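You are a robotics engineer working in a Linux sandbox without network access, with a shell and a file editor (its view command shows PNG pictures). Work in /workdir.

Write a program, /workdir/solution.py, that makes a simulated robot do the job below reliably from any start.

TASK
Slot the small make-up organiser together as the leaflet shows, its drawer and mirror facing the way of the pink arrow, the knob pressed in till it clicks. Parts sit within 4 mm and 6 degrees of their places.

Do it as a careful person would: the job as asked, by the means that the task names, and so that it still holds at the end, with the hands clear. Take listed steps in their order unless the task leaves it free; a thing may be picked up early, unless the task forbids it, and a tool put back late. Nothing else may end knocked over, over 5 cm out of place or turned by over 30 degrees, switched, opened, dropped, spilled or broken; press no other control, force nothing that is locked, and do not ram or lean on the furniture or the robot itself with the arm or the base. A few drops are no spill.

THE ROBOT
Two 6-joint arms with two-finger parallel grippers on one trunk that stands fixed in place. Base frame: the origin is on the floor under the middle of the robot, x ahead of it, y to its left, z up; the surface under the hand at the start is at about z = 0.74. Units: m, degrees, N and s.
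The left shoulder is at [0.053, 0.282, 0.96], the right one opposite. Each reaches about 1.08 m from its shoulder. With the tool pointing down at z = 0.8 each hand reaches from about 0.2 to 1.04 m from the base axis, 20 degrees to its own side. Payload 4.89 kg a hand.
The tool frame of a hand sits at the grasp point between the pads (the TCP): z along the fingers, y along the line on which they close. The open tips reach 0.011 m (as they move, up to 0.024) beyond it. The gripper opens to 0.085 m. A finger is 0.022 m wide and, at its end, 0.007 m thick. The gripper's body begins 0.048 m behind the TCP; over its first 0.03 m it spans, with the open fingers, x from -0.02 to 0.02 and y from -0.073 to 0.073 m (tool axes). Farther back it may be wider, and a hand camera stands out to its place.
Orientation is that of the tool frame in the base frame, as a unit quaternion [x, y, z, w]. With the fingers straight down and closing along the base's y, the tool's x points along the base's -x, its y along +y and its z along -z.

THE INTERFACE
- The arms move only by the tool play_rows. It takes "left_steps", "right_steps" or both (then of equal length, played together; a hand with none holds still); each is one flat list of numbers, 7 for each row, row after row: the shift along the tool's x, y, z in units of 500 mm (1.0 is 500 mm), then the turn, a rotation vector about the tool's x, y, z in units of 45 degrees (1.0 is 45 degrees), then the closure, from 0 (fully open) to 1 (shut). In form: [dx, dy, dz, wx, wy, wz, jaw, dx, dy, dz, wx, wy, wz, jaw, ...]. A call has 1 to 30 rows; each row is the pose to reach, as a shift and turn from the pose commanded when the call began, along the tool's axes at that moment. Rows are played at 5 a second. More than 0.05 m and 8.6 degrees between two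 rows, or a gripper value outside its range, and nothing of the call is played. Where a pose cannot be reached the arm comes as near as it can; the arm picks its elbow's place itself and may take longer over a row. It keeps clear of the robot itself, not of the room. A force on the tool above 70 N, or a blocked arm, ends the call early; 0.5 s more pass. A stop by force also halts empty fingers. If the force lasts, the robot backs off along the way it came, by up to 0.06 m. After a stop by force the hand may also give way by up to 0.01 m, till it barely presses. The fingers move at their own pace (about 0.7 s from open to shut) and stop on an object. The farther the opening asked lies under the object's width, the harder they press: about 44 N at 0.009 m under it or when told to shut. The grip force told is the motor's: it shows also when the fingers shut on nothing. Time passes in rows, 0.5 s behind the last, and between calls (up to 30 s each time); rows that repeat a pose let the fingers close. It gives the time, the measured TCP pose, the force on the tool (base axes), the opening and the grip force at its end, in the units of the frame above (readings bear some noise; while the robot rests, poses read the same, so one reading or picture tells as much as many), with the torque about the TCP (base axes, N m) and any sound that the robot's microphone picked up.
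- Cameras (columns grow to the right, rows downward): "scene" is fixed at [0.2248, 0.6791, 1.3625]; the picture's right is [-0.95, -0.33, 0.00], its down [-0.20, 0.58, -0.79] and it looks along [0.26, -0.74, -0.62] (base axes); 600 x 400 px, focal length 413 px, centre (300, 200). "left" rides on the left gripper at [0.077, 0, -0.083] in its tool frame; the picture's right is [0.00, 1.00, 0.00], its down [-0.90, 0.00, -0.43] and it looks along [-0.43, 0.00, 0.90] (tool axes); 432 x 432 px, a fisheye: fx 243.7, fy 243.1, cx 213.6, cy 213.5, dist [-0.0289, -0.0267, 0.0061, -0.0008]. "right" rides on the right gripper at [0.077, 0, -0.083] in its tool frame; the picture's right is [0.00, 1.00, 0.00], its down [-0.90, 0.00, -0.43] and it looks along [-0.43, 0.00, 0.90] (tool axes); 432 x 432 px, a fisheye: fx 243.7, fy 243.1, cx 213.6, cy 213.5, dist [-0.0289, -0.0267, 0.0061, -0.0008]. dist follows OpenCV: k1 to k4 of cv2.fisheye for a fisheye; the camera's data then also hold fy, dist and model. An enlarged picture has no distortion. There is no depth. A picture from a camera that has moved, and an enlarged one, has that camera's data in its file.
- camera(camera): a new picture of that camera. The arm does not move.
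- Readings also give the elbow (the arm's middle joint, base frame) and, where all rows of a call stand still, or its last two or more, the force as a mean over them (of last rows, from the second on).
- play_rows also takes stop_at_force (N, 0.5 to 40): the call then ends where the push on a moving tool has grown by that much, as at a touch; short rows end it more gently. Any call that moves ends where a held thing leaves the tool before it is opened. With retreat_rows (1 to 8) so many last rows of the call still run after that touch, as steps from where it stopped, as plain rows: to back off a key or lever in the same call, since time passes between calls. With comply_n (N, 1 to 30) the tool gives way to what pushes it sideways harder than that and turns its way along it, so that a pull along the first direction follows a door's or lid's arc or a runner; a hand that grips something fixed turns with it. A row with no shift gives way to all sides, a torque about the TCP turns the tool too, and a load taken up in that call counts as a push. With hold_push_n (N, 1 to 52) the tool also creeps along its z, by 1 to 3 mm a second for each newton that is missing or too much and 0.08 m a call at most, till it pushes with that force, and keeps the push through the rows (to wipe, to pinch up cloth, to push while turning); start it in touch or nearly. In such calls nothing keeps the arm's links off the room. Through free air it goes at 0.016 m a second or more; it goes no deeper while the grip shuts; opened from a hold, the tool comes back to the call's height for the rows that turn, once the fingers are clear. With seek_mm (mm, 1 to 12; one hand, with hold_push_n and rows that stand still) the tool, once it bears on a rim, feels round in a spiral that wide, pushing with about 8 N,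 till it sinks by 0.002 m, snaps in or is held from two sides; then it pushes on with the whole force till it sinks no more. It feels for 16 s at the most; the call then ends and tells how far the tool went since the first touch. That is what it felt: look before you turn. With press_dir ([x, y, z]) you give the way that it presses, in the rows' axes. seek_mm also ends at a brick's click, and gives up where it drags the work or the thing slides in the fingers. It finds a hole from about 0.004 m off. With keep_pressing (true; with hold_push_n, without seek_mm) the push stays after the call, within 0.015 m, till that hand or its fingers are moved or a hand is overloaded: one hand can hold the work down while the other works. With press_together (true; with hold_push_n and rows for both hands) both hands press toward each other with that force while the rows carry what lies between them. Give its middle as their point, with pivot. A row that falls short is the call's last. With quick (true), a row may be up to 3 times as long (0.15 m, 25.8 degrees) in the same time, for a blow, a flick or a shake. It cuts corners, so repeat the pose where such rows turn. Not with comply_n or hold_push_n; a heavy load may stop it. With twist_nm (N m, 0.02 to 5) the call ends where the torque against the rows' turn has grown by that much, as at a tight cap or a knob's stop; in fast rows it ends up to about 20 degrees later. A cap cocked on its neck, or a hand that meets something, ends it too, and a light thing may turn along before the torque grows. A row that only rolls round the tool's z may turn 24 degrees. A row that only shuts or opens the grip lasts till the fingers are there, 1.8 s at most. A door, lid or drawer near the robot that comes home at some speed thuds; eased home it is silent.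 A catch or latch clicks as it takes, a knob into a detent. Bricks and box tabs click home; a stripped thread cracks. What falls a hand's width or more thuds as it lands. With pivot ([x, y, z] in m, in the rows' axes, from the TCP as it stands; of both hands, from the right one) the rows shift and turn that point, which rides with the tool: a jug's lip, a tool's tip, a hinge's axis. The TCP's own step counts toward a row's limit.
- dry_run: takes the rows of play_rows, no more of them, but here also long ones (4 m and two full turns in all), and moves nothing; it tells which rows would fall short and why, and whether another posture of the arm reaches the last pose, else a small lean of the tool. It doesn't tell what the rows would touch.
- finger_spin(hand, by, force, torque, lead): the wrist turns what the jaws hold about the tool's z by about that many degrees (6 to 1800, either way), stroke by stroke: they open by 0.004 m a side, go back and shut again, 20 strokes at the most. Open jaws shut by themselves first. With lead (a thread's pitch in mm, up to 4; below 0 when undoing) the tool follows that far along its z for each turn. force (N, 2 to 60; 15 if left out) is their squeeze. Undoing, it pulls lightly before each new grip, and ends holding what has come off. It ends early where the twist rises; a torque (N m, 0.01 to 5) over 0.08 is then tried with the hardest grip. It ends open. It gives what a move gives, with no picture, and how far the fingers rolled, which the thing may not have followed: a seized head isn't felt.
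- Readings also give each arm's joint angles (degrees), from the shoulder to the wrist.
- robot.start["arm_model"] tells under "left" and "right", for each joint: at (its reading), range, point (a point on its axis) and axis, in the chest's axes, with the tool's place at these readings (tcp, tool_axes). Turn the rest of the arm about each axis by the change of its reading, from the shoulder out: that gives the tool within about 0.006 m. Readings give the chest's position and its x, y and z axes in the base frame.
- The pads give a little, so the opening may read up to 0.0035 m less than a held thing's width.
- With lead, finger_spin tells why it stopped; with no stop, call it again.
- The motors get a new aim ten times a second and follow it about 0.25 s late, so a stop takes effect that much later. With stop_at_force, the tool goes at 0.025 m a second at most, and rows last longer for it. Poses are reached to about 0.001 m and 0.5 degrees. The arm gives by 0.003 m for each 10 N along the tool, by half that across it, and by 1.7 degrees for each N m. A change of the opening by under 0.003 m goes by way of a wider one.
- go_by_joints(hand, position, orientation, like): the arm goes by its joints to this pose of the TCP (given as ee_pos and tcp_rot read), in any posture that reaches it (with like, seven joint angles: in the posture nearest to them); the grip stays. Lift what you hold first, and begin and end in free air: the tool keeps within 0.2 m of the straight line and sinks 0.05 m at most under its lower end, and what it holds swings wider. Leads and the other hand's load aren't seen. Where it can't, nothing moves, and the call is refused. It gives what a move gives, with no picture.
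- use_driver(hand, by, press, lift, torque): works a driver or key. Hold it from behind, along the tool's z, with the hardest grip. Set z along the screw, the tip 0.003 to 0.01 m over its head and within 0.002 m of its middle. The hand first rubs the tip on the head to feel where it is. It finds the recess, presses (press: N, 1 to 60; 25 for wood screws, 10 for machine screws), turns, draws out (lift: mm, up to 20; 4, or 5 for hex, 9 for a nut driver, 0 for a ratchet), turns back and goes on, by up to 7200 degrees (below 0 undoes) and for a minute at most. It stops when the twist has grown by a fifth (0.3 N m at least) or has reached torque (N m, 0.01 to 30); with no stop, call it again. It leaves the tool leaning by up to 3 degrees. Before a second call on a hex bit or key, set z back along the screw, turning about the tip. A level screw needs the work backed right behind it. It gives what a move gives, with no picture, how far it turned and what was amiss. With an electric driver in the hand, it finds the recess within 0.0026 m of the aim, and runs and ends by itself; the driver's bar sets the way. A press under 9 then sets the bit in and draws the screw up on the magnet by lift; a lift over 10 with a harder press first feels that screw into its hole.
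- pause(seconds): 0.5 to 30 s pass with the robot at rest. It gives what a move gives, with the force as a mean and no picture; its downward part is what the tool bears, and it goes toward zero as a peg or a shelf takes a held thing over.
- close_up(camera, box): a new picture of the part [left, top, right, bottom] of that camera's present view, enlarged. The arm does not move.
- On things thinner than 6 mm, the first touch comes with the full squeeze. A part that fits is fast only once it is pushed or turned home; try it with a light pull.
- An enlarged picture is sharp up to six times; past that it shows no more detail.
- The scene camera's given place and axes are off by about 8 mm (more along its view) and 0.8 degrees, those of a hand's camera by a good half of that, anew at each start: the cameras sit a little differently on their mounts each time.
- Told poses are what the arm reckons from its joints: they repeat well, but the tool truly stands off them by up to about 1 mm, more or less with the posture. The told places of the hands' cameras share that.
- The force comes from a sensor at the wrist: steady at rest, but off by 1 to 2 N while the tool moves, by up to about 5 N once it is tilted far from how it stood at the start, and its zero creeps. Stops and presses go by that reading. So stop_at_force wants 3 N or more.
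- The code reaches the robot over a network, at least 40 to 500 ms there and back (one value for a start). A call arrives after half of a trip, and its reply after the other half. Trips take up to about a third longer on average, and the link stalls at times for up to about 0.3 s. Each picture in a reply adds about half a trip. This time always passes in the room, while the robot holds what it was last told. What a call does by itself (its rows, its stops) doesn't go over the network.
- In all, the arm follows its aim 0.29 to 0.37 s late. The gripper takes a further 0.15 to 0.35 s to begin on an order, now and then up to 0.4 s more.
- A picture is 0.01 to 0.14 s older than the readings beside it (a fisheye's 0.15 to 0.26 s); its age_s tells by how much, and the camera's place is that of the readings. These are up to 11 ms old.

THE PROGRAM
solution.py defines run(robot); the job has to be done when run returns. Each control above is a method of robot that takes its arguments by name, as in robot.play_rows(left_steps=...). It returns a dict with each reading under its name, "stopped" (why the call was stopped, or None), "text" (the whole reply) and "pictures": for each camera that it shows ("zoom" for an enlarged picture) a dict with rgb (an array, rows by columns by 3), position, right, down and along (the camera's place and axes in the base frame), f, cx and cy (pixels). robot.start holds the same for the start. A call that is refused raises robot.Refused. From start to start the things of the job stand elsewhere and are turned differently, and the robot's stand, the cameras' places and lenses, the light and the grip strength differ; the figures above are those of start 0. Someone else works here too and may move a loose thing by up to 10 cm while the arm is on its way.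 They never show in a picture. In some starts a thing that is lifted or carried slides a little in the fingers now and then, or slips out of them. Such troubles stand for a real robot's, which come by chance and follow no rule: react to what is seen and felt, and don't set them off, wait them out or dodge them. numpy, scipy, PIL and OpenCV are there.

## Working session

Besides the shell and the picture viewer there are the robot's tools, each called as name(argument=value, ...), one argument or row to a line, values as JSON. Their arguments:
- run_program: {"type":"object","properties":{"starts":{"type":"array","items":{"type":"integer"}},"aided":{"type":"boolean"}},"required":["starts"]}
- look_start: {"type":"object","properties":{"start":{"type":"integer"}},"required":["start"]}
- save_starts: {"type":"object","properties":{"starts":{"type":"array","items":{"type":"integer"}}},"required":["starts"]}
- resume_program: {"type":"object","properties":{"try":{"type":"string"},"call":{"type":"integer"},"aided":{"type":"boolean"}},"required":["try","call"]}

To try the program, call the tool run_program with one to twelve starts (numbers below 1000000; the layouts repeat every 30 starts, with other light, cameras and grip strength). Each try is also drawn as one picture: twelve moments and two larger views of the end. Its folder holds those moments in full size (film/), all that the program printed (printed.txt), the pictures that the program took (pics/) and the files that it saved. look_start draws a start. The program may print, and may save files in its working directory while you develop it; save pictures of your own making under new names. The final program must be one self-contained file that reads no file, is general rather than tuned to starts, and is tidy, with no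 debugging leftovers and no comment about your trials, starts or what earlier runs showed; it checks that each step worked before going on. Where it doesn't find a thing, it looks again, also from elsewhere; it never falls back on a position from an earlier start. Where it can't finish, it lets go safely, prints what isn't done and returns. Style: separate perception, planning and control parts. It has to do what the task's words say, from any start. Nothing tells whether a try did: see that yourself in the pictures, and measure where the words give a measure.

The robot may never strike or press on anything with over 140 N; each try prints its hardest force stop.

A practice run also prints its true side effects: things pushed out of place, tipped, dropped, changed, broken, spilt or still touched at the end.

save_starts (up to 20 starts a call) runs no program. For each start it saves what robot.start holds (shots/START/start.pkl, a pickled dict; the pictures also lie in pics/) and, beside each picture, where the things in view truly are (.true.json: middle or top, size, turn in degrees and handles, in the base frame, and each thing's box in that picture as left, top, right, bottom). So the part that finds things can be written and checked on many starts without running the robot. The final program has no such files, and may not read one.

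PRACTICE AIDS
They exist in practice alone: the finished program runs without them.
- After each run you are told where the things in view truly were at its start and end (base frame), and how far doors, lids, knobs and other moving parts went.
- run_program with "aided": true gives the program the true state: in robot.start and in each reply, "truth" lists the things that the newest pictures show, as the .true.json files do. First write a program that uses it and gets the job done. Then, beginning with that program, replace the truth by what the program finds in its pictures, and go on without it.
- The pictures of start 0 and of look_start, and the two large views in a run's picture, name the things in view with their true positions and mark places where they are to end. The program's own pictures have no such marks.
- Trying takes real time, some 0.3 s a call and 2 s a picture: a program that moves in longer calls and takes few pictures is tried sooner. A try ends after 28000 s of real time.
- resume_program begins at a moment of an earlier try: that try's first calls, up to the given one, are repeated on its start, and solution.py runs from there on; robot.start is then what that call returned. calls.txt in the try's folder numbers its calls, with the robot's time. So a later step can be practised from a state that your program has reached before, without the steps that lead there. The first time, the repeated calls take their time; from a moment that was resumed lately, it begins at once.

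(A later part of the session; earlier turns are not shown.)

```bash
cd /workdir && cat src/00_head.py src/10_parts.py src/15_scene.py
```

```text
"""Assemble the slot-together make-up organiser with a two-armed robot.

The parts are found by fitting their known shapes to the edges in the hand
cameras' pictures, and are put together in the order of the leaflet.
Lengths are metres (outlines: millimetres), angles degrees, poses 4x4 matrices.
"""
import collections
import contextlib
import functools
import itertools

import cv2
import numpy as np
from scipy.optimize import least_squares
from scipy.spatial import ConvexHull, KDTree
from scipy.spatial.transform import Rotation

MM = 0.001
X, Y, Z = np.eye(3)


# =============================================================================
# Geometry
# =============================================================================

def pose(position=(0.0, 0.0, 0.0), axes=None):
    result = np.eye(4)
    result[:3, 3] = position
    if axes is not None:
        result[:3, :3] = axes
    return result


def shift(x=0.0, y=0.0, z=0.0):
    return pose((x, y, z))


def turn(axis, degrees):
    return pose(axes=Rotation.from_rotvec(np.asarray(axis) * degrees, degrees=True).as_matrix())


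def inverse(frame):
    return pose(-frame[:3, :3].T @ frame[:3, 3], frame[:3, :3].T)


def apply(frame, points):
    return np.asarray(points) @ frame[:3, :3].T + frame[:3, 3]


def unit(vectors):
    return vectors / (np.linalg.norm(vectors, axis=-1, keepdims=True) + 1e-12)


def heading(frame):
    """Direction of the frame's x axis, seen from above."""
    return np.degrees(np.arctan2(frame[1, 0], frame[0, 0]))


def wrapped(degrees):
    return (degrees + 180) % 360 - 180


def motion(twist):
    """The pose for a shift (m) followed by a rotation vector (degrees)."""
    return pose(twist[:3], Rotation.from_rotvec(twist[3:], degrees=True).as_matrix())


def twist_between(start, end):
    """Shift and rotation vector, in the axes of start, that lead to end."""
    step = inverse(start) @ end
    return np.r_[step[:3, 3], Rotation.from_matrix(step[:3, :3]).as_rotvec(degrees=True)]


def gap(start, end):
    """Distance and angle between two poses."""
    twist = twist_between(start, end)
    return np.linalg.norm(twist[:3]), np.linalg.norm(twist[3:])


def box_corners(low, high):
    return np.array(list(itertools.product(*zip(low, high))))


def cross2(a, b):
    return a[..., 0] * b[..., 1] - a[..., 1] * b[..., 0]


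def anticlockwise(polygon):
    polygon = np.asarray(polygon, float)
    return polygon if cross2(polygon, np.roll(polygon, -1, 0)).sum() > 0 else polygon[::-1]


def rectangle(x0, y0, x1, y1):
    return [(x0, y0), (x1, y0), (x1, y1), (x0, y1)]


def ellipse(x, y, radius_x, radius_y, corners=24):
    angles = np.linspace(0, 2 * np.pi, corners, endpoint=False)
    return np.c_[x + radius_x * np.cos(angles), y + radius_y * np.sin(angles)]


def mirrored(half):
    """The outline that is symmetric about x = 0, from its right half."""
    return list(half) + [(-x, y) for x, y in reversed(half)]


class Slab:
    """An outline (mm) in a frame's xy plane, given a thickness about that plane."""

    def __init__(self, outline, thickness, frame, holes=(), marks=()):
        self.frame = frame
        self.half = thickness * MM / 2
        self.loops = [anticlockwise(outline) * MM] + [anticlockwise(h)[::-1] * MM for h in holes]
        self.marks = [anticlockwise(mark) * MM for mark in marks]
        self.starts = np.vstack(self.loops)
        self.sides = np.vstack([np.roll(loop, -1, 0) - loop for loop in self.loops])
        self.low = np.r_[self.starts.min(0), -self.half]
        self.high = np.r_[self.starts.max(0), self.half]

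    def covers(self, flat):
        """Which points of the slab's plane lie within its outline."""
        offset = flat[:, None] - self.starts
        spans = (offset[..., 1] >= 0) != (offset[..., 1] >= self.sides[:, 1])
        left = cross2(self.sides, offset) * self.sides[:, 1] > 0
        return (spans & left).sum(1) % 2 == 1

    def contains(self, points):
        local = apply(inverse(self.frame), points)
        inside = ((local > self.low) & (local < self.high)).all(1)
        inside[inside] = self.covers(local[inside, :2])
        return inside

    def blocks(self, points, ends):
        """Which of the sight lines from points to ends pass through the slab."""
        back = inverse(self.frame)
        start = apply(back, points)
        way = apply(back, ends) - start + 1e-12
        bounds = (np.array([self.low, self.high])[:, None] - start) / way
        enter = np.maximum(bounds.min(0).max(1), 0)
        leave = np.minimum(bounds.max(0).min(1), 1)
        blocked = enter < leave
        if blocked.any():
            first = (start + way * enter[:, None])[blocked, :2]
            chord = (way * (leave - enter)[:, None])[blocked, None, :2]
            offset = self.starts - first[:, None]
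            slant = cross2(chord, self.sides) + 1e-18
            on_chord, on_side = cross2(offset, self.sides) / slant, cross2(offset, chord) / slant
            cuts = (np.abs(on_chord - 0.5) < 0.5) & (np.abs(on_side - 0.5) <= 0.5)
            blocked[blocked] = cuts.any(1) | self.covers(first + chord[:, 0] / 2)
        return blocked

    def edges(self, spacing):
        """Edge samples as rows of (point, direction, the two adjoining faces' normals)."""
        rows = []

        def add(start, end, first, second):
            length = np.linalg.norm(end - start)
            count = max(1, int(round(length / spacing)))
            for share in (np.arange(count) + 0.5) / count:
                rows.append([start + share * (end - start), (end - start) / length, first, second])

        for loop in self.loops:
            corners = np.c_[loop, np.zeros(len(loop))]
            normals = np.cross(unit(np.roll(corners, -1, 0) - corners), Z)
            for k, (start, end) in enumerate(zip(corners, np.roll(corners, -1, 0))):
                for face in (Z, -Z):
                    add(start + face * self.half, end + face * self.half, face, normals[k])
                if normals[k] @ normals[k - 1] < 0.9:
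                    add(start - Z * self.half, start + Z * self.half, normals[k - 1], normals[k])
        for mark in self.marks:
            corners = np.c_[mark, np.full(len(mark), self.half)]
            for start, end in zip(corners, np.roll(corners, -1, 0)):
                add(start, end, Z, Z)
        rows = np.array(rows) @ self.frame[:3, :3].T
        rows[:, 0] += self.frame[:3, 3]
        return rows

    def filling(self, spacing):
        """Points spread over the slab's surface."""
        xs, ys, zs = [np.linspace(a, b, max(2, round((b - a) / spacing) + 1)) for a, b in zip(self.low, self.high)]
        flat = np.array(list(itertools.product(xs, ys)))
        rim = np.vstack([np.linspace(start, start + side, int(np.hypot(*side) / spacing) + 1, endpoint=False)
                         for start, side in zip(self.starts, self.sides)])
        layers = [(rim, z) for z in zs] + [(flat[self.covers(flat)], z) for z in zs[[0, -1]]]
        return apply(self.frame, np.vstack([np.c_[layer, np.full(len(layer), z)] for layer, z in layers]))


def block(low, high):
    """An axis-aligned box between two corners (mm)."""
    return Slab(rectangle(*low[:2], *high[:2]), abs(high[2] - low[2]),
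                shift(z=(low[2] + high[2]) / 2 * MM))


class Shape:
    """A rigid body made of slabs."""

    def __init__(self, slabs, spacing=3 * MM):
        self.slabs = slabs
        self.edges = np.vstack([slab.edges(spacing) for slab in slabs])
        self.low, self.high = self.edges[:, 0].min(0), self.edges[:, 0].max(0)
        self.corners = box_corners(self.low, self.high)

    def blocks(self, points, ends):
        blocked = np.zeros(len(points), bool)
        for slab in self.slabs:
            blocked |= slab.blocks(points, ends)
        return blocked

    def contour(self, eye):
        """Points and directions of the edges that face an eye."""
        points, directions, first, second = self.edges.transpose(1, 0, 2)
        sight = unit(eye - points)
        facing = np.c_[(first * sight).sum(1), (second * sight).sum(1)]
        grazed = (facing.min(1) > 0) & (facing.min(1) < 0.12)
        keep = (facing.max(1) > 0) & ~grazed
        return points[keep], directions[keep]

    @functools.lru_cache(None)
    def filling(self, spacing):
        return np.vstack([slab.filling(spacing) for slab in self.slabs])


class Turned:
    """A body of revolution about z, from (radius, height) points in mm."""

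    def __init__(self, profile):
        self.radii, self.heights = np.array(profile, float).T * MM
        self.low = np.r_[[-self.radii.max()] * 2, self.heights[0]]
        self.high = np.r_[[self.radii.max()] * 2, self.heights[-1]]
        self.corners = box_corners(self.low, self.high)

    def rings(self, count):
        return np.dstack([np.multiply.outer(self.radii, ellipse(0, 0, 1, 1, count)),
                          np.repeat(self.heights[:, None], count, 1)])

    def meets(self, points, ways, distances):
        probes = points[:, None] + ways[:, None] * distances[:, None]
        radii = np.interp(probes[..., 2], self.heights, self.radii, 0, 0)
        return (np.linalg.norm(probes[..., :2], axis=2) < radii - 0.1 * MM).any(1)

    def blocks(self, points, ends):
        ways = unit(ends - points)
        ahead = np.maximum(((self.low + self.high) / 2 - points)[:, None] @ ways[..., None] - 15 * MM, 0)
        return self.meets(points + ways * ahead[:, 0], ways, np.arange(0, 30, 0.6) * MM)

    def contour(self, eye):
        """Points and directions on the silhouette."""
        points = [self.rings(28).reshape(-1, 3)]
        directions = [unit(np.cross(Z, points[0]))]
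        bearing, distance = np.arctan2(eye[1], eye[0]), np.hypot(eye[0], eye[1]) + 1e-9
        for height in np.arange(self.heights[0] + 0.5 * MM, self.heights[-1], MM):
            radius, above = np.interp([height, height + 1e-5], self.heights, self.radii)
            slope = (above - radius) / 1e-5
            cosine = (radius + slope * (eye[2] - height)) / distance
            for angle in bearing + np.array([-1, 1]) * np.arccos(cosine) if abs(cosine) < 1 else ():
                outward = np.array([np.cos(angle), np.sin(angle), 0])
                points.append([outward * radius + Z * height])
                directions.append([unit(outward * slope + Z)])
        points, directions = np.vstack(points), np.vstack(directions)
        keep = ~self.meets(points, unit(eye - points), np.arange(-24, 24, 0.3) * MM)
        return points[keep], directions[keep]

    def filling(self, spacing):
        return self.rings(max(6, int(2 * np.pi * self.radii.max() / spacing))).reshape(-1, 3)


class Node:
    """A frame that rides on a parent frame, optionally carrying a shape."""

    def __init__(self, local, parent=None, shape=None, colour=None, name=""):
        self.local, self.parent = local, parent
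        self.shape, self.colour, self.name = shape, colour, name

    @property
    def world(self):
        return self.local if self.parent is None else self.parent.world @ self.local

    def rides_on(self, other):
        return self is other or (self.parent is not None and self.parent.rides_on(other))

    def attach(self, parent):
        """Change the parent and stay in place."""
        self.local = self.world if parent is None else inverse(parent.world) @ self.world
        self.parent = parent

    def corners(self):
        return apply(self.world, self.shape.corners)

    def points(self, spacing=3 * MM):
        return apply(self.world, self.shape.filling(spacing))


# =============================================================================
# The parts, and their places on the organiser's floor
# (floor frame: x along it, y away from the pink arrow, z up from its top face)
# =============================================================================

TABLE_Z = 0.74
PANEL = 5
FLOOR_THICKNESS = 10 * MM
UPRIGHT = turn(X, 90)
TALL_X, LOW_X, POCKET_X = 42.5, 107.5, 75
FRONT_Y, BACK_Y, MAST_Y = -54, 57, 19
HOLE_Z = 22
KNOB_WIDTH = 15
GLASS = 0, 27.5, 31, 23.2


def panel(outline, marks=()):
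    """A panel standing in its own xz plane; marks are on the face towards -y."""
    return Shape([Slab(outline, PANEL, UPRIGHT, marks=marks)])


def tab(middle):
    return [(middle + x, z) for x, z in ((-12, 0), (-12, -6.4), (-10.4, -8), (10.4, -8), (12, -6.4), (12, 0))]


def notch(middle, top, bottom, width=5.8):
    half = [(width / 2 + 1.8, top), (width / 2, top - 1.8), (width / 2, bottom)]
    return [(middle + x, z) for x, z in mirrored(half)]


def wall(rear_top, front_top):
    return panel([(-65, 0)] + tab(-32) + tab(30) + [(65, 0), (65, 77), (64, 78)] + notch(BACK_Y, 78, 42)
                 + rear_top + notch(0, 78, 55.7) + [(-8, 78), (-12, 73), (-13.7, 56)]
                 + front_top + notch(FRONT_Y, 56, 35.6) + [(-62, 56), (-65, 53)])


def pocket_panel(shoulder, top):
    return panel(mirrored(tab(0)[3:] + [(25.6, 0), (29.6, 8), (29.6, shoulder), (35, shoulder)] + top))


def floor_shape():
    slots = [rectangle(side * x - 2.8, y - 12.3, side * x + 2.8, y + 12.3)
             for side in (-1, 1) for x in (TALL_X, LOW_X) for y in (-32, 30)]
    slots += [rectangle(side * POCKET_X - 12.3, y - 2.8, side * POCKET_X + 12.3, y + 2.8)
              for side in (-1, 1) for y in (FRONT_Y, 0)]
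    arrow = [(-10, -57.3), (10, -57.3), (0, -68)]
    return Shape([Slab(rectangle(-120, -70, 120, 70), 10, shift(z=-5 * MM), slots, [arrow])], 4 * MM)


FLOOR = floor_shape()
LOW_SIDE = wall([], [])
TALL_WALL = wall(notch(42, 78, 46, 10.8) + [(31, 78), (31, 137.5), (28.5, 140)] + notch(MAST_Y, 140, 126)
                 + [(9.5, 140), (7, 137.5), (7, 78)], notch(-31.2, 56, 46, 20.8))
DIVIDER = pocket_panel(56, [(35, 78)])
POCKET_FRONT = pocket_panel(36, [(35, 56), (17, 56), (10, 48)])
BACK = panel(mirrored([(x + dx, z) for x in (TALL_X, LOW_X) for dx, z in
                       ((-5.7, 0), (-2.9, 4.5), (-2.9, 42.4), (2.9, 42.4), (2.9, 4.5), (5.7, 0))]
                      + [(119, 0), (119, 78), (110, 87), (60, 96)]))
MIRROR = panel(mirrored([(13, 0), (25.7, 7), (35.2, 19), (37.7, 31), (48.5, 31), (48.5, 45), (34, 45),
                         (31.3, 67), (12.5, 56)]), marks=[ellipse(*GLASS)])
COVER = Shape([Slab(mirrored([(39.4, -59.5), (39.4, -35.7), (44.8, -35.7), (44.8, -15.7), (39.4, -15.7),
                              (39.4, 42.5), (44.8, 42.5), (44.8, 52.5), (39.4, 52.5), (39.4, 59.5)]),
                    PANEL, shift(z=2.5 * MM))])
DRAWER = Shape([Slab(mirrored([(35.5, 55.7), (35.5, -54.5), (39, -54.5), (39, 59.2)]), 41.4, shift(z=20.7 * MM)),
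                block((-35.5, -54.5, 0), (35.5, 55.7, 3))])
DRAWER_FRONT = panel(rectangle(-39, 0, 39, 43.5), marks=[ellipse(0, HOLE_Z, 2.9, 2.9, 12)])
KNOB = Turned([(1.2, -16.6), (2.3, -15), (2.3, -12.01), (6, -12), (6, -11), (3.3, -9.5), (3.3, -5.5), (7.5, -4),
               (7.5, 4), (5, 5.5), (1, 6.1)])
HOLDER = Shape([Slab(rectangle(-25, -25, 25, 25), 12, shift(z=6 * MM), marks=[ellipse(0, 0, 3.5, 3.5, 12)])])
LEAFLET = Shape([Slab(rectangle(0, -210, 327, 210), 2, turn(Y, -54))], 10 * MM)


def rack(length, depth, height, grooves):
    ribs = [block((-length / 2, y + side * 3.05, 6), (length / 2, y + side * 8.8, height))
            for y in grooves for side in (-1, 1)]
    return Shape([block((-length / 2, -depth / 2, 0), (length / 2, depth / 2, 6))] + ribs, 8 * MM)


def finger_reach(opening):
    """How far the finger tips stand beyond the TCP."""
    return np.sqrt(0.0575 ** 2 - (opening / 2 - 0.0057) ** 2) - 0.0334


@functools.lru_cache(None)
def gripper(opening, margin=0):
    """The hand's shape in the tool frame, grown by a margin (mm) except at the pads."""
    inner, tip = opening / 2 / MM, finger_reach(opening) / MM
    knuckle, knuckle_z = 65 + 0.19 * inner + margin, -62 - 0.55 * inner
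    across = pose(axes=np.c_[Y, Z, X])
    slabs = []
    for side in (-1, 1):
        for width, outline in (
                (22, rectangle(inner, tip - 38, inner + 7, tip)),
                (16 + 2 * margin, rectangle(inner + 7, tip - 42, inner + 14 + margin, tip - 6 + margin / 2)),
                (38 + 2 * margin, [(inner + 1, tip - 43), (inner + 24, tip - 40 + margin),
                                   (inner + 33 + margin, tip - 48 + margin), (knuckle, knuckle_z + margin),
                                   (knuckle, knuckle_z - 12 - margin), (35, -95), (5, -80)])):
            slabs.append(Slab([(side * y, z) for y, z in outline], width, across))
    for low, high in (((-30, -38, -90), (30, 38, -64)), ((-57, -20, -102), (-35, 20, -64)),
                      ((64, -17, -120), (103, 17, -78)), ((30, -8, -125), (70, 8, -102))):
        slabs.append(block(np.array(low) - margin, np.array(high) + margin))
    slabs.append(Slab(ellipse(0, 0, 41 + margin, 41 + margin, 8), 215 + 2 * margin, shift(z=-192 * MM)))
    return Shape(slabs, 20 * MM)


DOWN, LYING = turn(Y, 180), turn(Y, 90)
PAD_HALF_WIDTH = 11 * MM
HOVER = 25 * MM

Grasp = collections.namedtuple("Grasp", "tool width flaw")


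def from_above(x, y, z, width=PANEL, flips=(0, 180), leans=(0, -12, 12, -24, 24)):
    """Tool poses, in a part's frame, that hold it across y with the finger tips at a point (mm)."""
    return [Grasp(shift(x * MM, y * MM, z * MM) @ DOWN @ turn(Z, flip) @ turn(Y, lean)
                  @ shift(z=-finger_reach(width * MM) - PAD_HALF_WIDTH * np.tan(np.radians(abs(lean)))),
                  width * MM, abs(lean) / 10)
            for lean in leans for flip in flips]


def place(x, y, z=0, angle=0):
    return shift(x * MM, y * MM, z * MM) @ turn(Z, angle)


DRAWER_SHUT = place(0, -5)
KNOB_SEAT = place(0, -71.5, HOLE_Z, -90) @ LYING


class Part(Node):
    """A part, its goal on the floor, and the height (mm) over the goal at which it meets other parts."""

    def __init__(self, name, shape, colour, grasps, goal, entry):
        super().__init__(shift(z=TABLE_Z), None, shape, colour, name)
        self.grasps, self.goal, self.entry = grasps, goal, entry * MM
        self.fallen = None


class Scene:
    """All things of the job, where they are believed to be."""

    def __init__(self):
        sides = (("first", 1), ("second", -1))
        tall = [Part(f"{which} tall wall", TALL_WALL, "white", from_above(MAST_Y, 0, 108),
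                     place(side * TALL_X, 0, angle=90), 8) for which, side in sides]
        low = [Part(f"{which} low side", LOW_SIDE, "white", from_above(-15, 0, 42),
                    place(side * LOW_X, 0, angle=90), 8) for which, side in sides]
        dividers = [Part(f"{which} divider", DIVIDER, "lilac", from_above(0, 0, 59),
                         place(-side * POCKET_X, 0), 86) for which, side in sides]
        fronts = [Part(f"{which} pocket front", POCKET_FRONT, "pink", from_above(0, 0, 27),
                       place(-side * POCKET_X, FRONT_Y), 64) for which, side in sides]
        self.back = Part("back", BACK, "pink", from_above(0, 0, 68), place(0, BACK_Y), 78)
        self.drawer = Part("drawer", DRAWER, "white", from_above(0, -57, 16), place(0, -7), 140)
        sideways = [grasp._replace(tool=inverse(LYING) @ grasp.tool)
                    for grasp in from_above(4, 0, -6, KNOB_WIDTH, (180,), (-12, 0))]
        self.knob = Part("knob", KNOB, "gold", sideways, self.drawer.goal @ KNOB_SEAT, 5)
        self.cover = Part("cover", COVER, "lilac", from_above(0, -8.5, 7, KNOB_WIDTH), place(0, -5.5, 46), 105)
        self.mirror = Part("mirror", MIRROR, "white", from_above(0, 0, 36), place(0, MAST_Y, 91.3), 49)
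        self.walls = [*tall, *low]
        self.parts = [*self.walls, *dividers, *fronts, self.back, self.drawer, self.knob, self.cover, self.mirror]

        self.floor = Node(shift(z=TABLE_Z + FLOOR_THICKNESS), None, FLOOR, "white", "floor")
        self.holder = Node(shift(z=TABLE_Z), None, HOLDER, "wood", "knob holder")
        self.leaflet = Node(shift(z=TABLE_Z), None, LEAFLET)
        self.drawer_front = Node(place(0, -57), self.drawer, DRAWER_FRONT, "pink", "drawer front")
        handle = Node(place(0, -8.5, 16.6), self.cover, KNOB, "gold", "handle")
        self.things = [self.floor, self.holder, self.drawer_front, handle, *self.parts]
        self.racks = [self._rack("wide rack", (136, 160, 28), 40, [*low, *tall]),
                      self._rack("narrow rack", (84, 192, 28), 38, [self.mirror, *fronts[::-1], *dividers[::-1]]),
                      self._rack("long rack", (180, 40, 23), 0, [self.back])]
        self.unseen = set(self.things)

    def _rack(self, name, size, pitch, panels):
        grooves = (np.arange(len(panels)) - (len(panels) - 1) / 2) * pitch
        stand = Node(shift(z=TABLE_Z), None, rack(*size, grooves), "wood", name)
        for part, groove in zip(panels, grooves):
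            part.parent, part.local = stand, shift(0, groove * MM, 6 * MM - part.shape.low[2])
        self.things.append(stand)
        return stand

    def group(self, root):
        """The things that ride on a node."""
        return [thing for thing in self.things if thing.rides_on(root)]

    def others(self, *roots):
        """The things that have been found and ride on none of these nodes."""
        return [thing for thing in self.things
                if thing not in self.unseen and not any(thing.rides_on(root) for root in roots)]

    def cloud(self, *roots):
        """Points on the leaflet and on all things but these."""
        return np.vstack([thing.points() for thing in self.others(*roots)] + [self.leaflet.points(0.008)])

    def ceiling(self, *roots):
        """A height that is clear of all things but these."""
        return HOVER + max(thing.corners()[:, 2].max() for thing in self.things
                           if not any(thing.rides_on(root) for root in roots))

    def mark_fallen(self, part):
        """Note the pose straight under a part as the likeliest one for it."""
        part.attach(None)
        part.local = part.fallen = shift(z=TABLE_Z + 6 * MM - part.corners()[:, 2].min()) @ part.local
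        self.unseen.update(self.group(part))

    def corners(self, root):
        return np.vstack([thing.corners() for thing in self.group(root)])
```

```bash
cd /workdir && cat src/20_vision.py src/25_search.py src/26_knob.py
```

```text
# =============================================================================
# Perception: fitting shapes to the edges in pictures
# =============================================================================

CAMERA_CASE = 0.045
FAINTEST_EDGE = 0.012


def slack(x=0.0, y=0.0, z=0.0, about_x=0.0, about_y=0.0, about_z=0.0):
    """How far a node may be off, in mm and degrees along its own axes."""
    return np.array([x * MM, y * MM, z * MM, about_x, about_y, about_z])


def camera_pose(picture):
    axes = np.c_[picture["right"], picture["down"], picture["along"]]
    return pose(picture["position"], Rotation.from_matrix(axes).as_matrix())


def project(lens, points):
    """Pixels of points given in the camera's frame."""
    flat = points[..., :2]
    if lens.get("model") == "fisheye":
        radius = np.linalg.norm(flat, axis=-1, keepdims=True) + 1e-12
        angle = np.arctan2(radius, points[..., 2:])
        flat = flat / radius * angle * np.polyval([*lens["dist"][::-1], 1], np.minimum(angle, 1.3) ** 2)
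    else:
        flat = flat / np.maximum(points[..., 2:], 1e-3)
    return flat * (lens["f"], lens.get("fy", lens["f"])) + (lens["cx"] - 0.5, lens["cy"] - 0.5)


def sample(image, pixels, interpolation=cv2.INTER_LINEAR):
    """Image values at an array of pixels with at least two leading axes."""
    grid = pixels.reshape(len(pixels), -1, 2).astype(np.float32)
    values = cv2.remap(image, grid, None, interpolation, borderMode=cv2.BORDER_REPLICATE)
    return values.reshape(pixels.shape[:-1] + image.shape[2:])


def sectors(normals):
    """To which of eight directions each normal is nearest."""
    return np.round(np.arctan2(normals[..., 1], normals[..., 0]) / np.pi * 8).astype(int) % 8


class View:
    """A picture together with the node of the camera that took it."""

    def __init__(self, picture, camera):
        self.lens, self.camera = picture, camera
        self.image = cv2.GaussianBlur(picture["rgb"].astype(np.float32), (0, 0), 0.8)

    def pixels(self, points):
        return project(self.lens, apply(inverse(self.camera.world), points))

    def contains(self, pixels, border=4):
        return ((pixels > border) & (pixels < np.array(self.image.shape[1::-1]) - 1 - border)).all(-1)

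    def unhidden(self, points, screens):
        """Which points lie in the picture with none of the screens before them."""
        eye = self.camera.world[:3, 3]
        seen = self.contains(self.pixels(points))
        starts, ends = points + unit(eye - points) * 0.6 * MM, eye - unit(eye - points) * CAMERA_CASE
        for screen in screens:
            back = inverse(screen.world)
            seen[seen] = ~screen.shape.blocks(apply(back, starts[seen]), apply(back, ends[seen]))
        return seen

    def visible_edges(self, item, screens):
        """Edge samples of an item, in its own frame, that this view shows."""
        frame = item.world
        points, directions = item.shape.contour(apply(inverse(frame), self.camera.world[:3, 3]))
        seen = self.unhidden(apply(frame, points), {item, *screens})
        return points[seen], directions[seen]

    def edge_normals(self, frame, points, directions):
        """Pixels of edge samples, and the directions across the edges there."""
        pixels = self.pixels(apply(frame, points))
        along = unit(self.pixels(apply(frame, points + directions * 0.1 * MM)) - pixels)
        return pixels, along[:, ::-1] * (1, -1)

    def edge_layers(self, radius, known=()):
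        """For eight directions, how clear an edge across it lies near each pixel, save those of known things."""
        slopes = np.stack([cv2.Sobel(self.image, -1, *order, scale=1 / 8) for order in ((1, 0), (0, 1))], -1)
        level = np.linalg.norm(self.image, axis=2) + 30
        contrast = np.array([np.linalg.norm(slopes @ way.astype(np.float32), axis=2) / level
                             for way in ellipse(0, 0, 1, 1, 16)[:8]])
        contrast = np.maximum(contrast - np.roll(contrast, 4, 0) - FAINTEST_EDGE / 2, 0)
        for thing in known:
            pixels, normals = self.edge_normals(thing.world, *self.visible_edges(thing, known))
            for pixel, sector in zip(pixels.round().astype(int).tolist(), sectors(normals)):
                for near in (-1, 0, 1):
                    cv2.circle(contrast[(sector + near) % 8], pixel, 4, 0, -1)
        window = np.ones((2 * int(radius) + 1,) * 2, np.uint8)
        return np.array([cv2.dilate(layer / (layer + 0.03), window) for layer in contrast])

    def scale(self, point):
        """Pixels per metre at a point."""
        return self.lens["f"] / np.linalg.norm(point - self.camera.world[:3, 3])

    def contrast_across(self, pixels, normals, offsets):
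        """Relative change of colour per pixel, at offsets along the normals."""
        steps = np.r_[offsets[0] - 0.5, offsets, offsets[-1] + 0.5]
        line = pixels[:, None] + steps[:, None] * normals[:, None]
        along = (normals[:, ::-1] * (1, -1))[:, None]
        profile = sum(sample(self.image, line + k * along, cv2.INTER_CUBIC) for k in (-1.6, 0, 1.6)) / 3
        change = np.linalg.norm(profile[:, 2:] - profile[:, :-2], axis=2)
        return change / (np.linalg.norm(profile, axis=2).mean(1, keepdims=True) + 30)

    def nearest_edges(self, pixels, normals, reach):
        """Offset along each normal to the most likely edge, and its contrast."""
        offsets = np.arange(-np.ceil(reach) - 0.5, np.ceil(reach) + 0.6, 0.5)
        contrast = self.contrast_across(pixels, normals, offsets)
        before, here, after = contrast[:, :-2], contrast[:, 1:-1], contrast[:, 2:]
        peaks = np.where((here >= before) & (here > after), here, 0)
        merit = peaks / (peaks + 0.06) * np.exp(-(offsets[1:-1] / reach) ** 2)
        best = np.arange(len(pixels)), merit.argmax(1)
        fraction = 0.5 * (after[best] - before[best]) / (2 * here[best] - before[best] - after[best] + 1e-9)
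        return offsets[1:-1][best[1]] + 0.5 * np.clip(fraction, -1, 1), peaks[best]


class Fit:
    """Moves the free nodes until the items' edges lie on those in the views.

    free maps nodes to their slack; screens are the nodes that may hide edges;
    reaches are the search distances (mm) of the successive rounds.
    """

    def __init__(self, views, items, free, screens=(), reaches=(3, 2, 1.2, 0.8)):
        self.views, self.items, self.screens = views, items, [*items, *screens]
        self.nodes = list(free)
        self.scale = np.concatenate([free[node] for node in self.nodes])
        self.origins = [node.local for node in self.nodes]
        self.state = np.zeros(len(self.scale))
        self.information = np.eye(len(self.scale))
        for reach in reaches:
            self.matches = [match for view in views for item in items
                            for match in self._match(view, item, reach * MM)]
            for _ in range(4):
                self._improve()

    def _match(self, view, item, reach):
        points, directions = view.visible_edges(item, self.screens)
        if len(points):
            pixels, normals = view.edge_normals(item.world, points, directions)
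            distance = np.linalg.norm(apply(item.world, points) - view.camera.world[:3, 3], axis=1)
            reach = np.clip(reach * view.lens["f"] / np.median(distance), 2, 40)
            offsets, contrast = view.nearest_edges(pixels, normals, reach)
            trust = np.where(contrast > FAINTEST_EDGE, contrast / (contrast + 0.03), 0)
            yield view, item, points, pixels + offsets[:, None] * normals, normals, trust, reach

    def _improve(self):
        self.information, pull = np.eye(len(self.scale)), -self.state
        for view, item, points, targets, normals, trust, reach in self.matches:
            placed = apply(item.world, points)
            pixels = view.pixels(placed)
            misses = ((targets - pixels) * normals).sum(1)
            slope = np.stack([((view.pixels(placed + axis * 1e-5) - pixels) * normals).sum(1) / 1e-5
                              for axis in (X, Y, Z)], 1)
            columns = []
            for node in self.nodes:
                frame = node.world
                sign = int(item.rides_on(node)) - int(view.camera.rides_on(node))
                lever = np.radians(np.cross(placed - frame[:3, 3], slope))
                columns += [sign * slope @ frame[:3, :3], sign * lever @ frame[:3, :3]]
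            jacobian = np.hstack(columns) * self.scale
            weights = 0.5 * trust / (1 + (misses / max(0.7, 0.25 * reach)) ** 2)
            self.information = self.information + jacobian.T @ (jacobian * weights[:, None])
            pull = pull + jacobian.T @ (weights * misses)
        self.state = self.state + np.linalg.solve(self.information, pull)
        for node, origin, twist in zip(self.nodes, self.origins, (self.state * self.scale).reshape(-1, 6)):
            node.local = origin @ motion(twist)

    def undo(self):
        for node, origin in zip(self.nodes, self.origins):
            node.local = origin

    def _hits(self, view):
        """For each visible edge sample, the clearness of the picture's edge on it, and its normal."""
        hits = [np.zeros((0, 3))]
        for its_view, item, points, targets, normals, trust, reach in self.matches:
            if view in (None, its_view):
                misses = ((targets - its_view.pixels(apply(item.world, points))) * normals).sum(1)
                hits.append(np.c_[trust * (np.abs(misses) < max(1.0, 0.5 * reach)), normals])
        return np.vstack(hits)

    def clearness(self):
        hits = self._hits(None)
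        return float(hits[:, 0].sum() / max(len(hits), 12))

    def evidence(self, doubt):
        """The summed clearness of all edge samples, less a toll on each."""
        return float((self._hits(None)[:, 0] - doubt).sum())

    def agreement(self, view=None):
        """Share of the edge samples that lie on edges, in the direction in which it is lowest."""
        hits = self._hits(view)
        weights = (hits[:, 1:] @ ellipse(0, 0, 1, 1).T) ** 2
        return float(((hits[:, 0] > 0) @ weights / np.maximum(weights.sum(0), 3)).min())


def edge_scores(view, items, frame, twists, screens, step):
    """How well the items' edges would lie on a view's edges after each of many motions of a frame."""
    samples = [(inverse(frame) @ item.world, *view.visible_edges(item, [*items, *screens])) for item in items]
    points = np.vstack([apply(local, its_points) for local, its_points, _ in samples])
    directions = np.vstack([its_directions @ local[:3, :3].T for local, _, its_directions in samples])
    if len(points) < 12:
        return np.zeros(len(twists))
    chosen = np.linspace(0, len(points) - 1, min(len(points), 240)).astype(int)
    points, (_, normals) = points[chosen], view.edge_normals(frame, points[chosen], directions[chosen])
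    to_camera = inverse(view.camera.world) @ frame
    layers = view.edge_layers(0.6 * step * view.scale(apply(frame, points.mean(0))))
    scores = []
    for chunk in np.array_split(twists, len(twists) // 2000 + 1):
        axes = to_camera[:3, :3] @ Rotation.from_rotvec(chunk[:, 3:], degrees=True).as_matrix()
        pixels = project(view.lens, points @ axes.transpose(0, 2, 1) + apply(to_camera, chunk[:, None, :3]))
        cells = np.clip(pixels + 0.5, 0, len(view.image) - 1).astype(int)
        scores.append(layers[sectors(normals), cells[..., 1], cells[..., 0]].mean(1))
    return np.concatenate(scores)


def sweep(views, items, node, room, screens, step=2 * MM, refine=True):
    """Try a grid of poses within a node's slack, and keep the one that puts most edges on edges."""
    radius = np.mean([np.linalg.norm(item.corners() - node.world[:3, 3], axis=1) for item in items])
    steps = np.repeat([step, np.degrees(step / radius)], 3)
    twists = np.array(list(itertools.product(*[np.arange(-(r // s), r // s + 1) * s for r, s in zip(room, steps)])))
    scores = np.mean([edge_scores(view, items, node.world, twists, screens, step) for view in views], axis=0)
    remoteness = np.linalg.norm(twists / np.maximum(room, 1e-9), axis=1)
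    best = motion(twists[np.argmax(scores - 0.02 * remoteness)])
    node.local = node.local @ (inverse(best) if node is views[0].camera else best)
    if refine:
        sweep(views, items, node, 1.4 * steps * (room > 0), screens, step / 3, False)


def best_fit(views, items, free, screens, search, reach=1.5):
    """Fit once from where the free nodes are and once from where a search puts them; keep the better."""
    origins, trials = {node: node.local for node in free}, []
    for prepare in (None, search):
        for node, origin in origins.items():
            node.local = origin
        if prepare:
            prepare()
        fit = Fit(views, items, free, screens, np.geomspace(reach if prepare else 3, 0.9, 4))
        trials.append((sum(map(fit.agreement, views)), fit, {node: node.local for node in free}))
    _, fit, places = max(trials, key=lambda trial: trial[0])
    for node, local in places.items():
        node.local = local
    return fit


def fit_on_table(view, items, root, screens, room, depth_doubt=0):
    """Slide and turn a group over the table, by up to room (mm), and tell how well it then fits a view."""
    stand, camera = Node(pose(root.world[:3, 3])), view.camera.local
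    root.attach(stand)
    search = functools.partial(sweep, [view], items, stand, slack(room, room, about_z=0.6 * room), screens,
                               (2 + depth_doubt / 3) * MM)
    free = {stand: slack(4, 4, about_z=2), view.camera: slack(z=depth_doubt)}
    agreement = best_fit([view], items, free, screens, search, 1.5 + depth_doubt).agreement()
    root.attach(None)
    view.camera.local = camera
    return agreement


def fit_over_floor(own, side, detail, scene, hold, screens):
    """Fit the organiser and a held part to the holding hand's view and two views from the side.

    Tells how well the organiser fits.
    """
    floor = scene.floor
    built, held = scene.group(floor), scene.group(hold)
    by_round_handle = scene.cover in held
    floor.local = shift(*floor.world[:2, 3], TABLE_Z + FLOOR_THICKNESS) @ turn(Z, heading(floor.world))
    free = {floor: slack(3, 3, 0.5, 0.05, 0.05, 1), side.camera: slack(1.5, 1.5, 1.5, 0.2, 0.2, 0.2)}

    def floor_pushed():
        sweep([side], built, floor, slack(21, 21, about_z=8), screens, refine=False)
        sweep([own], built, floor, slack(5, 5, about_z=2.5), screens)
        sweep([side], built, side.camera, slack(5, 5), screens)

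    def part_slid():
        if by_round_handle:
            sweep([own, detail], held, hold, slack(6, 0, 6, 0, 15, 25), screens)
        else:
            sweep([detail], held, hold, slack(15, 0, 25, about_y=20), screens)

    fit = best_fit([own, side], built, free, screens, floor_pushed)
    agreement = (fit.agreement(own) + fit.agreement(side)) / 2
    first, camera = [round(fit.agreement(v), 2) for v in fit.views], side.camera.local  #D
    free = {hold: slack(3, 0.4, 3, 0.15, 3, 3 if by_round_handle else 0.15), side.camera: slack(0.5, 0.5)}
    fit = (  #D
    best_fit([own, detail], held, free, screens, part_slid)
    )  #D
    print("   fits", first, [round(fit.agreement(v), 2) for v in fit.views], tw(camera, side.camera.local)[:2])  #D
    return agreement


# =============================================================================
# Perception: searching pictures for things by their colours
# =============================================================================

HUES = {"wood": (30, 16, 0.35), "gold": (44, 16, 0.35), "pink": (345, 22, 0.18), "lilac": (275, 28, 0.18)}
CELL = 3 * MM


def ramp(values, low, high):
    return np.clip((values - low) / (high - low), 0, 1)


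def table_grid(low, high, height=TABLE_Z):
    xs, ys = np.meshgrid(np.arange(low[0], high[0], CELL), np.arange(low[1], high[1], CELL), indexing="ij")
    return np.dstack([xs, ys, np.full_like(xs, height)])


def table_colour(view):
    """The colour of the bare table, which is the commonest one near the robot."""
    pixels = view.pixels(table_grid((0.28, -0.25), (0.58, 0.3)))
    colours = sample(view.image, pixels)[view.contains(pixels)]
    colour = np.percentile(colours, 40, axis=0)
    for _ in range(3):
        distance = np.linalg.norm(colours - colour, axis=1)
        colour = colours[distance <= np.percentile(distance, 25)].mean(0)
    return colour


def colour_maps(image, grey):
    """For each colour's name, how well each pixel shows it (0 to 1)."""
    hue, saturation, value = cv2.split(cv2.cvtColor((image / grey).astype(np.float32), cv2.COLOR_RGB2HSV))
    maps = {"white": ramp(value, 1.2, 1.9) * ramp(saturation, 0.25, 0.15)}
    for name, (middle, spread, least) in HUES.items():
        off = np.abs((hue - middle + 180) % 360 - 180)
        maps[name] = (ramp(off, 1.3 * spread, 0.7 * spread) * ramp(saturation, 0.7 * least, 1.3 * least)
                      * ramp(value, 0.2, 0.35))
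    return maps


def stencil(points, labels, eye, origin):
    """Paint labelled points as an eye sees them against the table, in cells about an origin."""
    flat = eye[:2] + (points[:, :2] - eye[:2]) * (eye[2] - TABLE_Z) / (eye[2] - points[:, 2:])
    cells = np.round((flat - origin) / CELL).astype(int)
    corner = cells.min(0) - 4
    picture = np.zeros(cells.max(0) - corner + 5, np.uint8)
    order = np.argsort(points[:, 2])
    picture[tuple((cells - corner)[order].T)] = labels[order]
    closed = cv2.morphologyEx(picture, cv2.MORPH_CLOSE, np.ones((3, 3), np.uint8))
    return np.where(picture > 0, picture, closed), corner


def silhouette(view, items, border=0):
    """The pixels that the items' outlines enclose."""
    mask = np.zeros(view.image.shape[:2], np.uint8)
    for item in items:
        pixels = view.pixels(item.points())
        cv2.fillConvexPoly(mask, cv2.convexHull(np.clip(pixels, -2000, 2000).round().astype(np.int32)), 1)
    return cv2.dilate(mask, np.ones((2 * border + 1,) * 2, np.uint8)) > 0


def distinct(finds, count):
    """The best few of some (score, pose) pairs that differ from each other."""
    kept = []
    for score, found in sorted(finds, key=lambda entry: -entry[0]):
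        if len(kept) < count and all(np.greater(gap(found, other), (0.02, 20)).any() for _, other in kept):
            kept.append((score, found))
    return kept


class ColourSearch:
    """Slides and turns a group of items over the table till their colours match a view's."""

    def __init__(self, view, grey, root, items, known):
        self.view = view
        self.colours = sorted({item.colour for item in items})
        maps, unexplained = colour_maps(view.image, grey), ~silhouette(view, known, 1)
        self.maps = [(maps[colour] * unexplained).astype(np.float32) for colour in self.colours]
        clouds = [apply(inverse(root.world) @ item.world, item.shape.filling(CELL)) for item in items]
        self.points = np.vstack(clouds)
        self.labels = np.repeat([self.colours.index(item.colour) + 1 for item in items], list(map(len, clouds)))

    def scan(self, guess, angles, low, high):
        """For each turn of a guessed pose, its best few places and their scores."""
        grid = table_grid(np.subtract(low, 0.24), np.add(high, 0.24))
        pixels = self.view.pixels(grid)
        plans = [sample(layer, pixels) * self.view.contains(pixels) for layer in self.maps]
        middle = guess[:3, 3]
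        for angle in angles:
            turned = pose(middle) @ turn(Z, angle) @ pose(-middle) @ guess
            picture, corner = stencil(apply(turned, self.points), self.labels,
                                      self.view.camera.world[:3, 3], middle[:2])
            if np.greater(picture.shape, grid.shape[:2]).any():
                continue
            rim = (cv2.dilate(picture, np.ones((9, 9), np.uint8)) > 0) & (picture == 0)
            areas = np.bincount(picture.ravel(), minlength=len(plans) + 1)[1:] + 1
            scores = 0
            for label, (plan, area) in enumerate(zip(plans, areas), 1):
                weights = ((picture == label) / area - rim / rim.sum()).astype(np.float32)
                scores += cv2.matchTemplate(plan, weights, cv2.TM_CCORR) * np.sqrt(area) / np.sqrt(areas).sum()
            spots = grid[:scores.shape[0], :scores.shape[1], :2] - corner * CELL
            scores[((spots < low) | (spots > high)).any(2)] = -1
            for _ in range(3):
                cell = np.unravel_index(scores.argmax(), scores.shape)
                yield float(scores[cell]), shift(*(spots[cell] - middle[:2])) @ turned
                cv2.circle(scores, (int(cell[1]), int(cell[0])), 8, -1, -1)

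    def places(self, guess, low, high):
        """The likeliest poses between two corners of the table, with their scores."""
        rough = distinct(self.scan(guess, range(0, 360, 10), low, high), 8)
        return distinct([found for _, place in rough for found in
                         self.scan(place, range(-9, 10, 3), place[:2, 3] - 0.05, place[:2, 3] + 0.05)], 4)


def axis_frame(position, axis):
    """A frame whose z is the given axis and whose y is level."""
    level = unit(np.cross(Z, axis + 1e-6 * X))
    return pose(position, np.c_[np.cross(level, axis), level, axis])


def look_alikes(scene):
    return [thing for thing in scene.others(scene.knob) if thing.colour in ("wood", "gold")]


def gold_specks(view, grey, scene):
    """Poses at which a view shows a speck of gold that belongs to no other thing."""
    spread = np.vstack([thing.corners() for thing in scene.others(scene.knob)])[:, :2]
    search = ColourSearch(view, grey, scene.knob, [scene.knob], look_alikes(scene))
    guess = pose((*view.camera.world[:2, 3], TABLE_Z + 12 * MM))
    places = list(search.scan(guess, [0], spread.min(0) - (0.05, 0.1), spread.max(0) + (0.02, 0.1)))
    print("specks", [(round(score, 2), p[:2, 3]) for score, p in places])  #D
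    return [found for score, found in places if score > 0.3]


def knob_patch(view, grey, scene):
    """A view that shows nothing but the patch of gold nearest to the knob, and that patch's middle."""
    gold = (colour_maps(view.image, grey)["gold"] > 0.5) & ~silhouette(view, look_alikes(scene), 2)
    gold = cv2.morphologyEx(gold.astype(np.uint8), cv2.MORPH_OPEN, np.ones((3, 3), np.uint8))
    near = scene.knob.world[:3, 3]
    scale = MM * view.scale(near)
    patches = [patch for patch in cv2.findContours(gold, cv2.RETR_EXTERNAL, cv2.CHAIN_APPROX_NONE)[0]
               if 90 < cv2.contourArea(patch) / scale ** 2 < 400]
    if not patches:
        return view, None
    patch = min(patches, key=lambda each: np.linalg.norm(each.mean((0, 1)) - view.pixels(near)))
    mask = cv2.erode(cv2.fillPoly(np.zeros_like(gold), [patch], 200), np.ones((3, 3), np.uint8))
    return View({**view.lens, "rgb": np.dstack([mask] * 3)}, view.camera), np.argwhere(mask).mean(0)[::-1]


def fit_knob(views, grey, scene, screens):
    """Find the knob's place and attitude in close views, and tell how well they fit."""
    knob, guess = scene.knob, scene.knob.world[:3, 3]
    sightings = [knob_patch(view, grey, scene) for view in views]
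    free = {knob: slack(2, 2, 2, 15, 2), **{view.camera: slack(0.3, 0.3) for view in views}}

    def misses(point):
        return np.concatenate([view.pixels(point) - pixel for view, pixel in sightings if pixel is not None]
                              + [(point - guess) * (10, 10, 300)])

    middle, trials = least_squares(misses, guess).x, []
    for bearing, tilt in [(0, 0), (0, 180), *itertools.product(range(0, 360, 30), (90, 138))]:
        axis = apply(turn(Z, bearing) @ turn(Y, tilt), Z)
        knob.local = axis_frame(middle + 3 * MM * axis, axis)
        fit = Fit([patch for patch, _ in sightings], [knob], free, screens, (4, 3, 2, 1.2))
        trials.append((fit.agreement(), knob.local))
        fit.undo()
    ordered = sorted(trials, key=lambda trial: -trial[0])  #D
    agreement, knob.local = max(trials, key=lambda trial: trial[0])
    fit = Fit(views, [knob], free, screens, (1.2, 0.8))
    height = knob.points()[:, 2].min() - TABLE_Z
    if height < 3 * MM:
        sight = np.mean([view.camera.world[:3, 3] for view in views], axis=0) - middle
        knob.local = pose(-height * sight / sight[2]) @ knob.local
    print("knob", [p is not None for _, p in sightings], [(round(a, 2), p[:3, 2].round(1).tolist()) for a, p in ordered[:1] + [t for t in ordered if t[1][:3, 2] @ ordered[0][1][:3, 2] < 0.9][:1]], round(fit.clearness(), 2), round(height * 1e3, 1), fmt(knob.world))  #D
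    return (agreement + fit.agreement()) / 2
```

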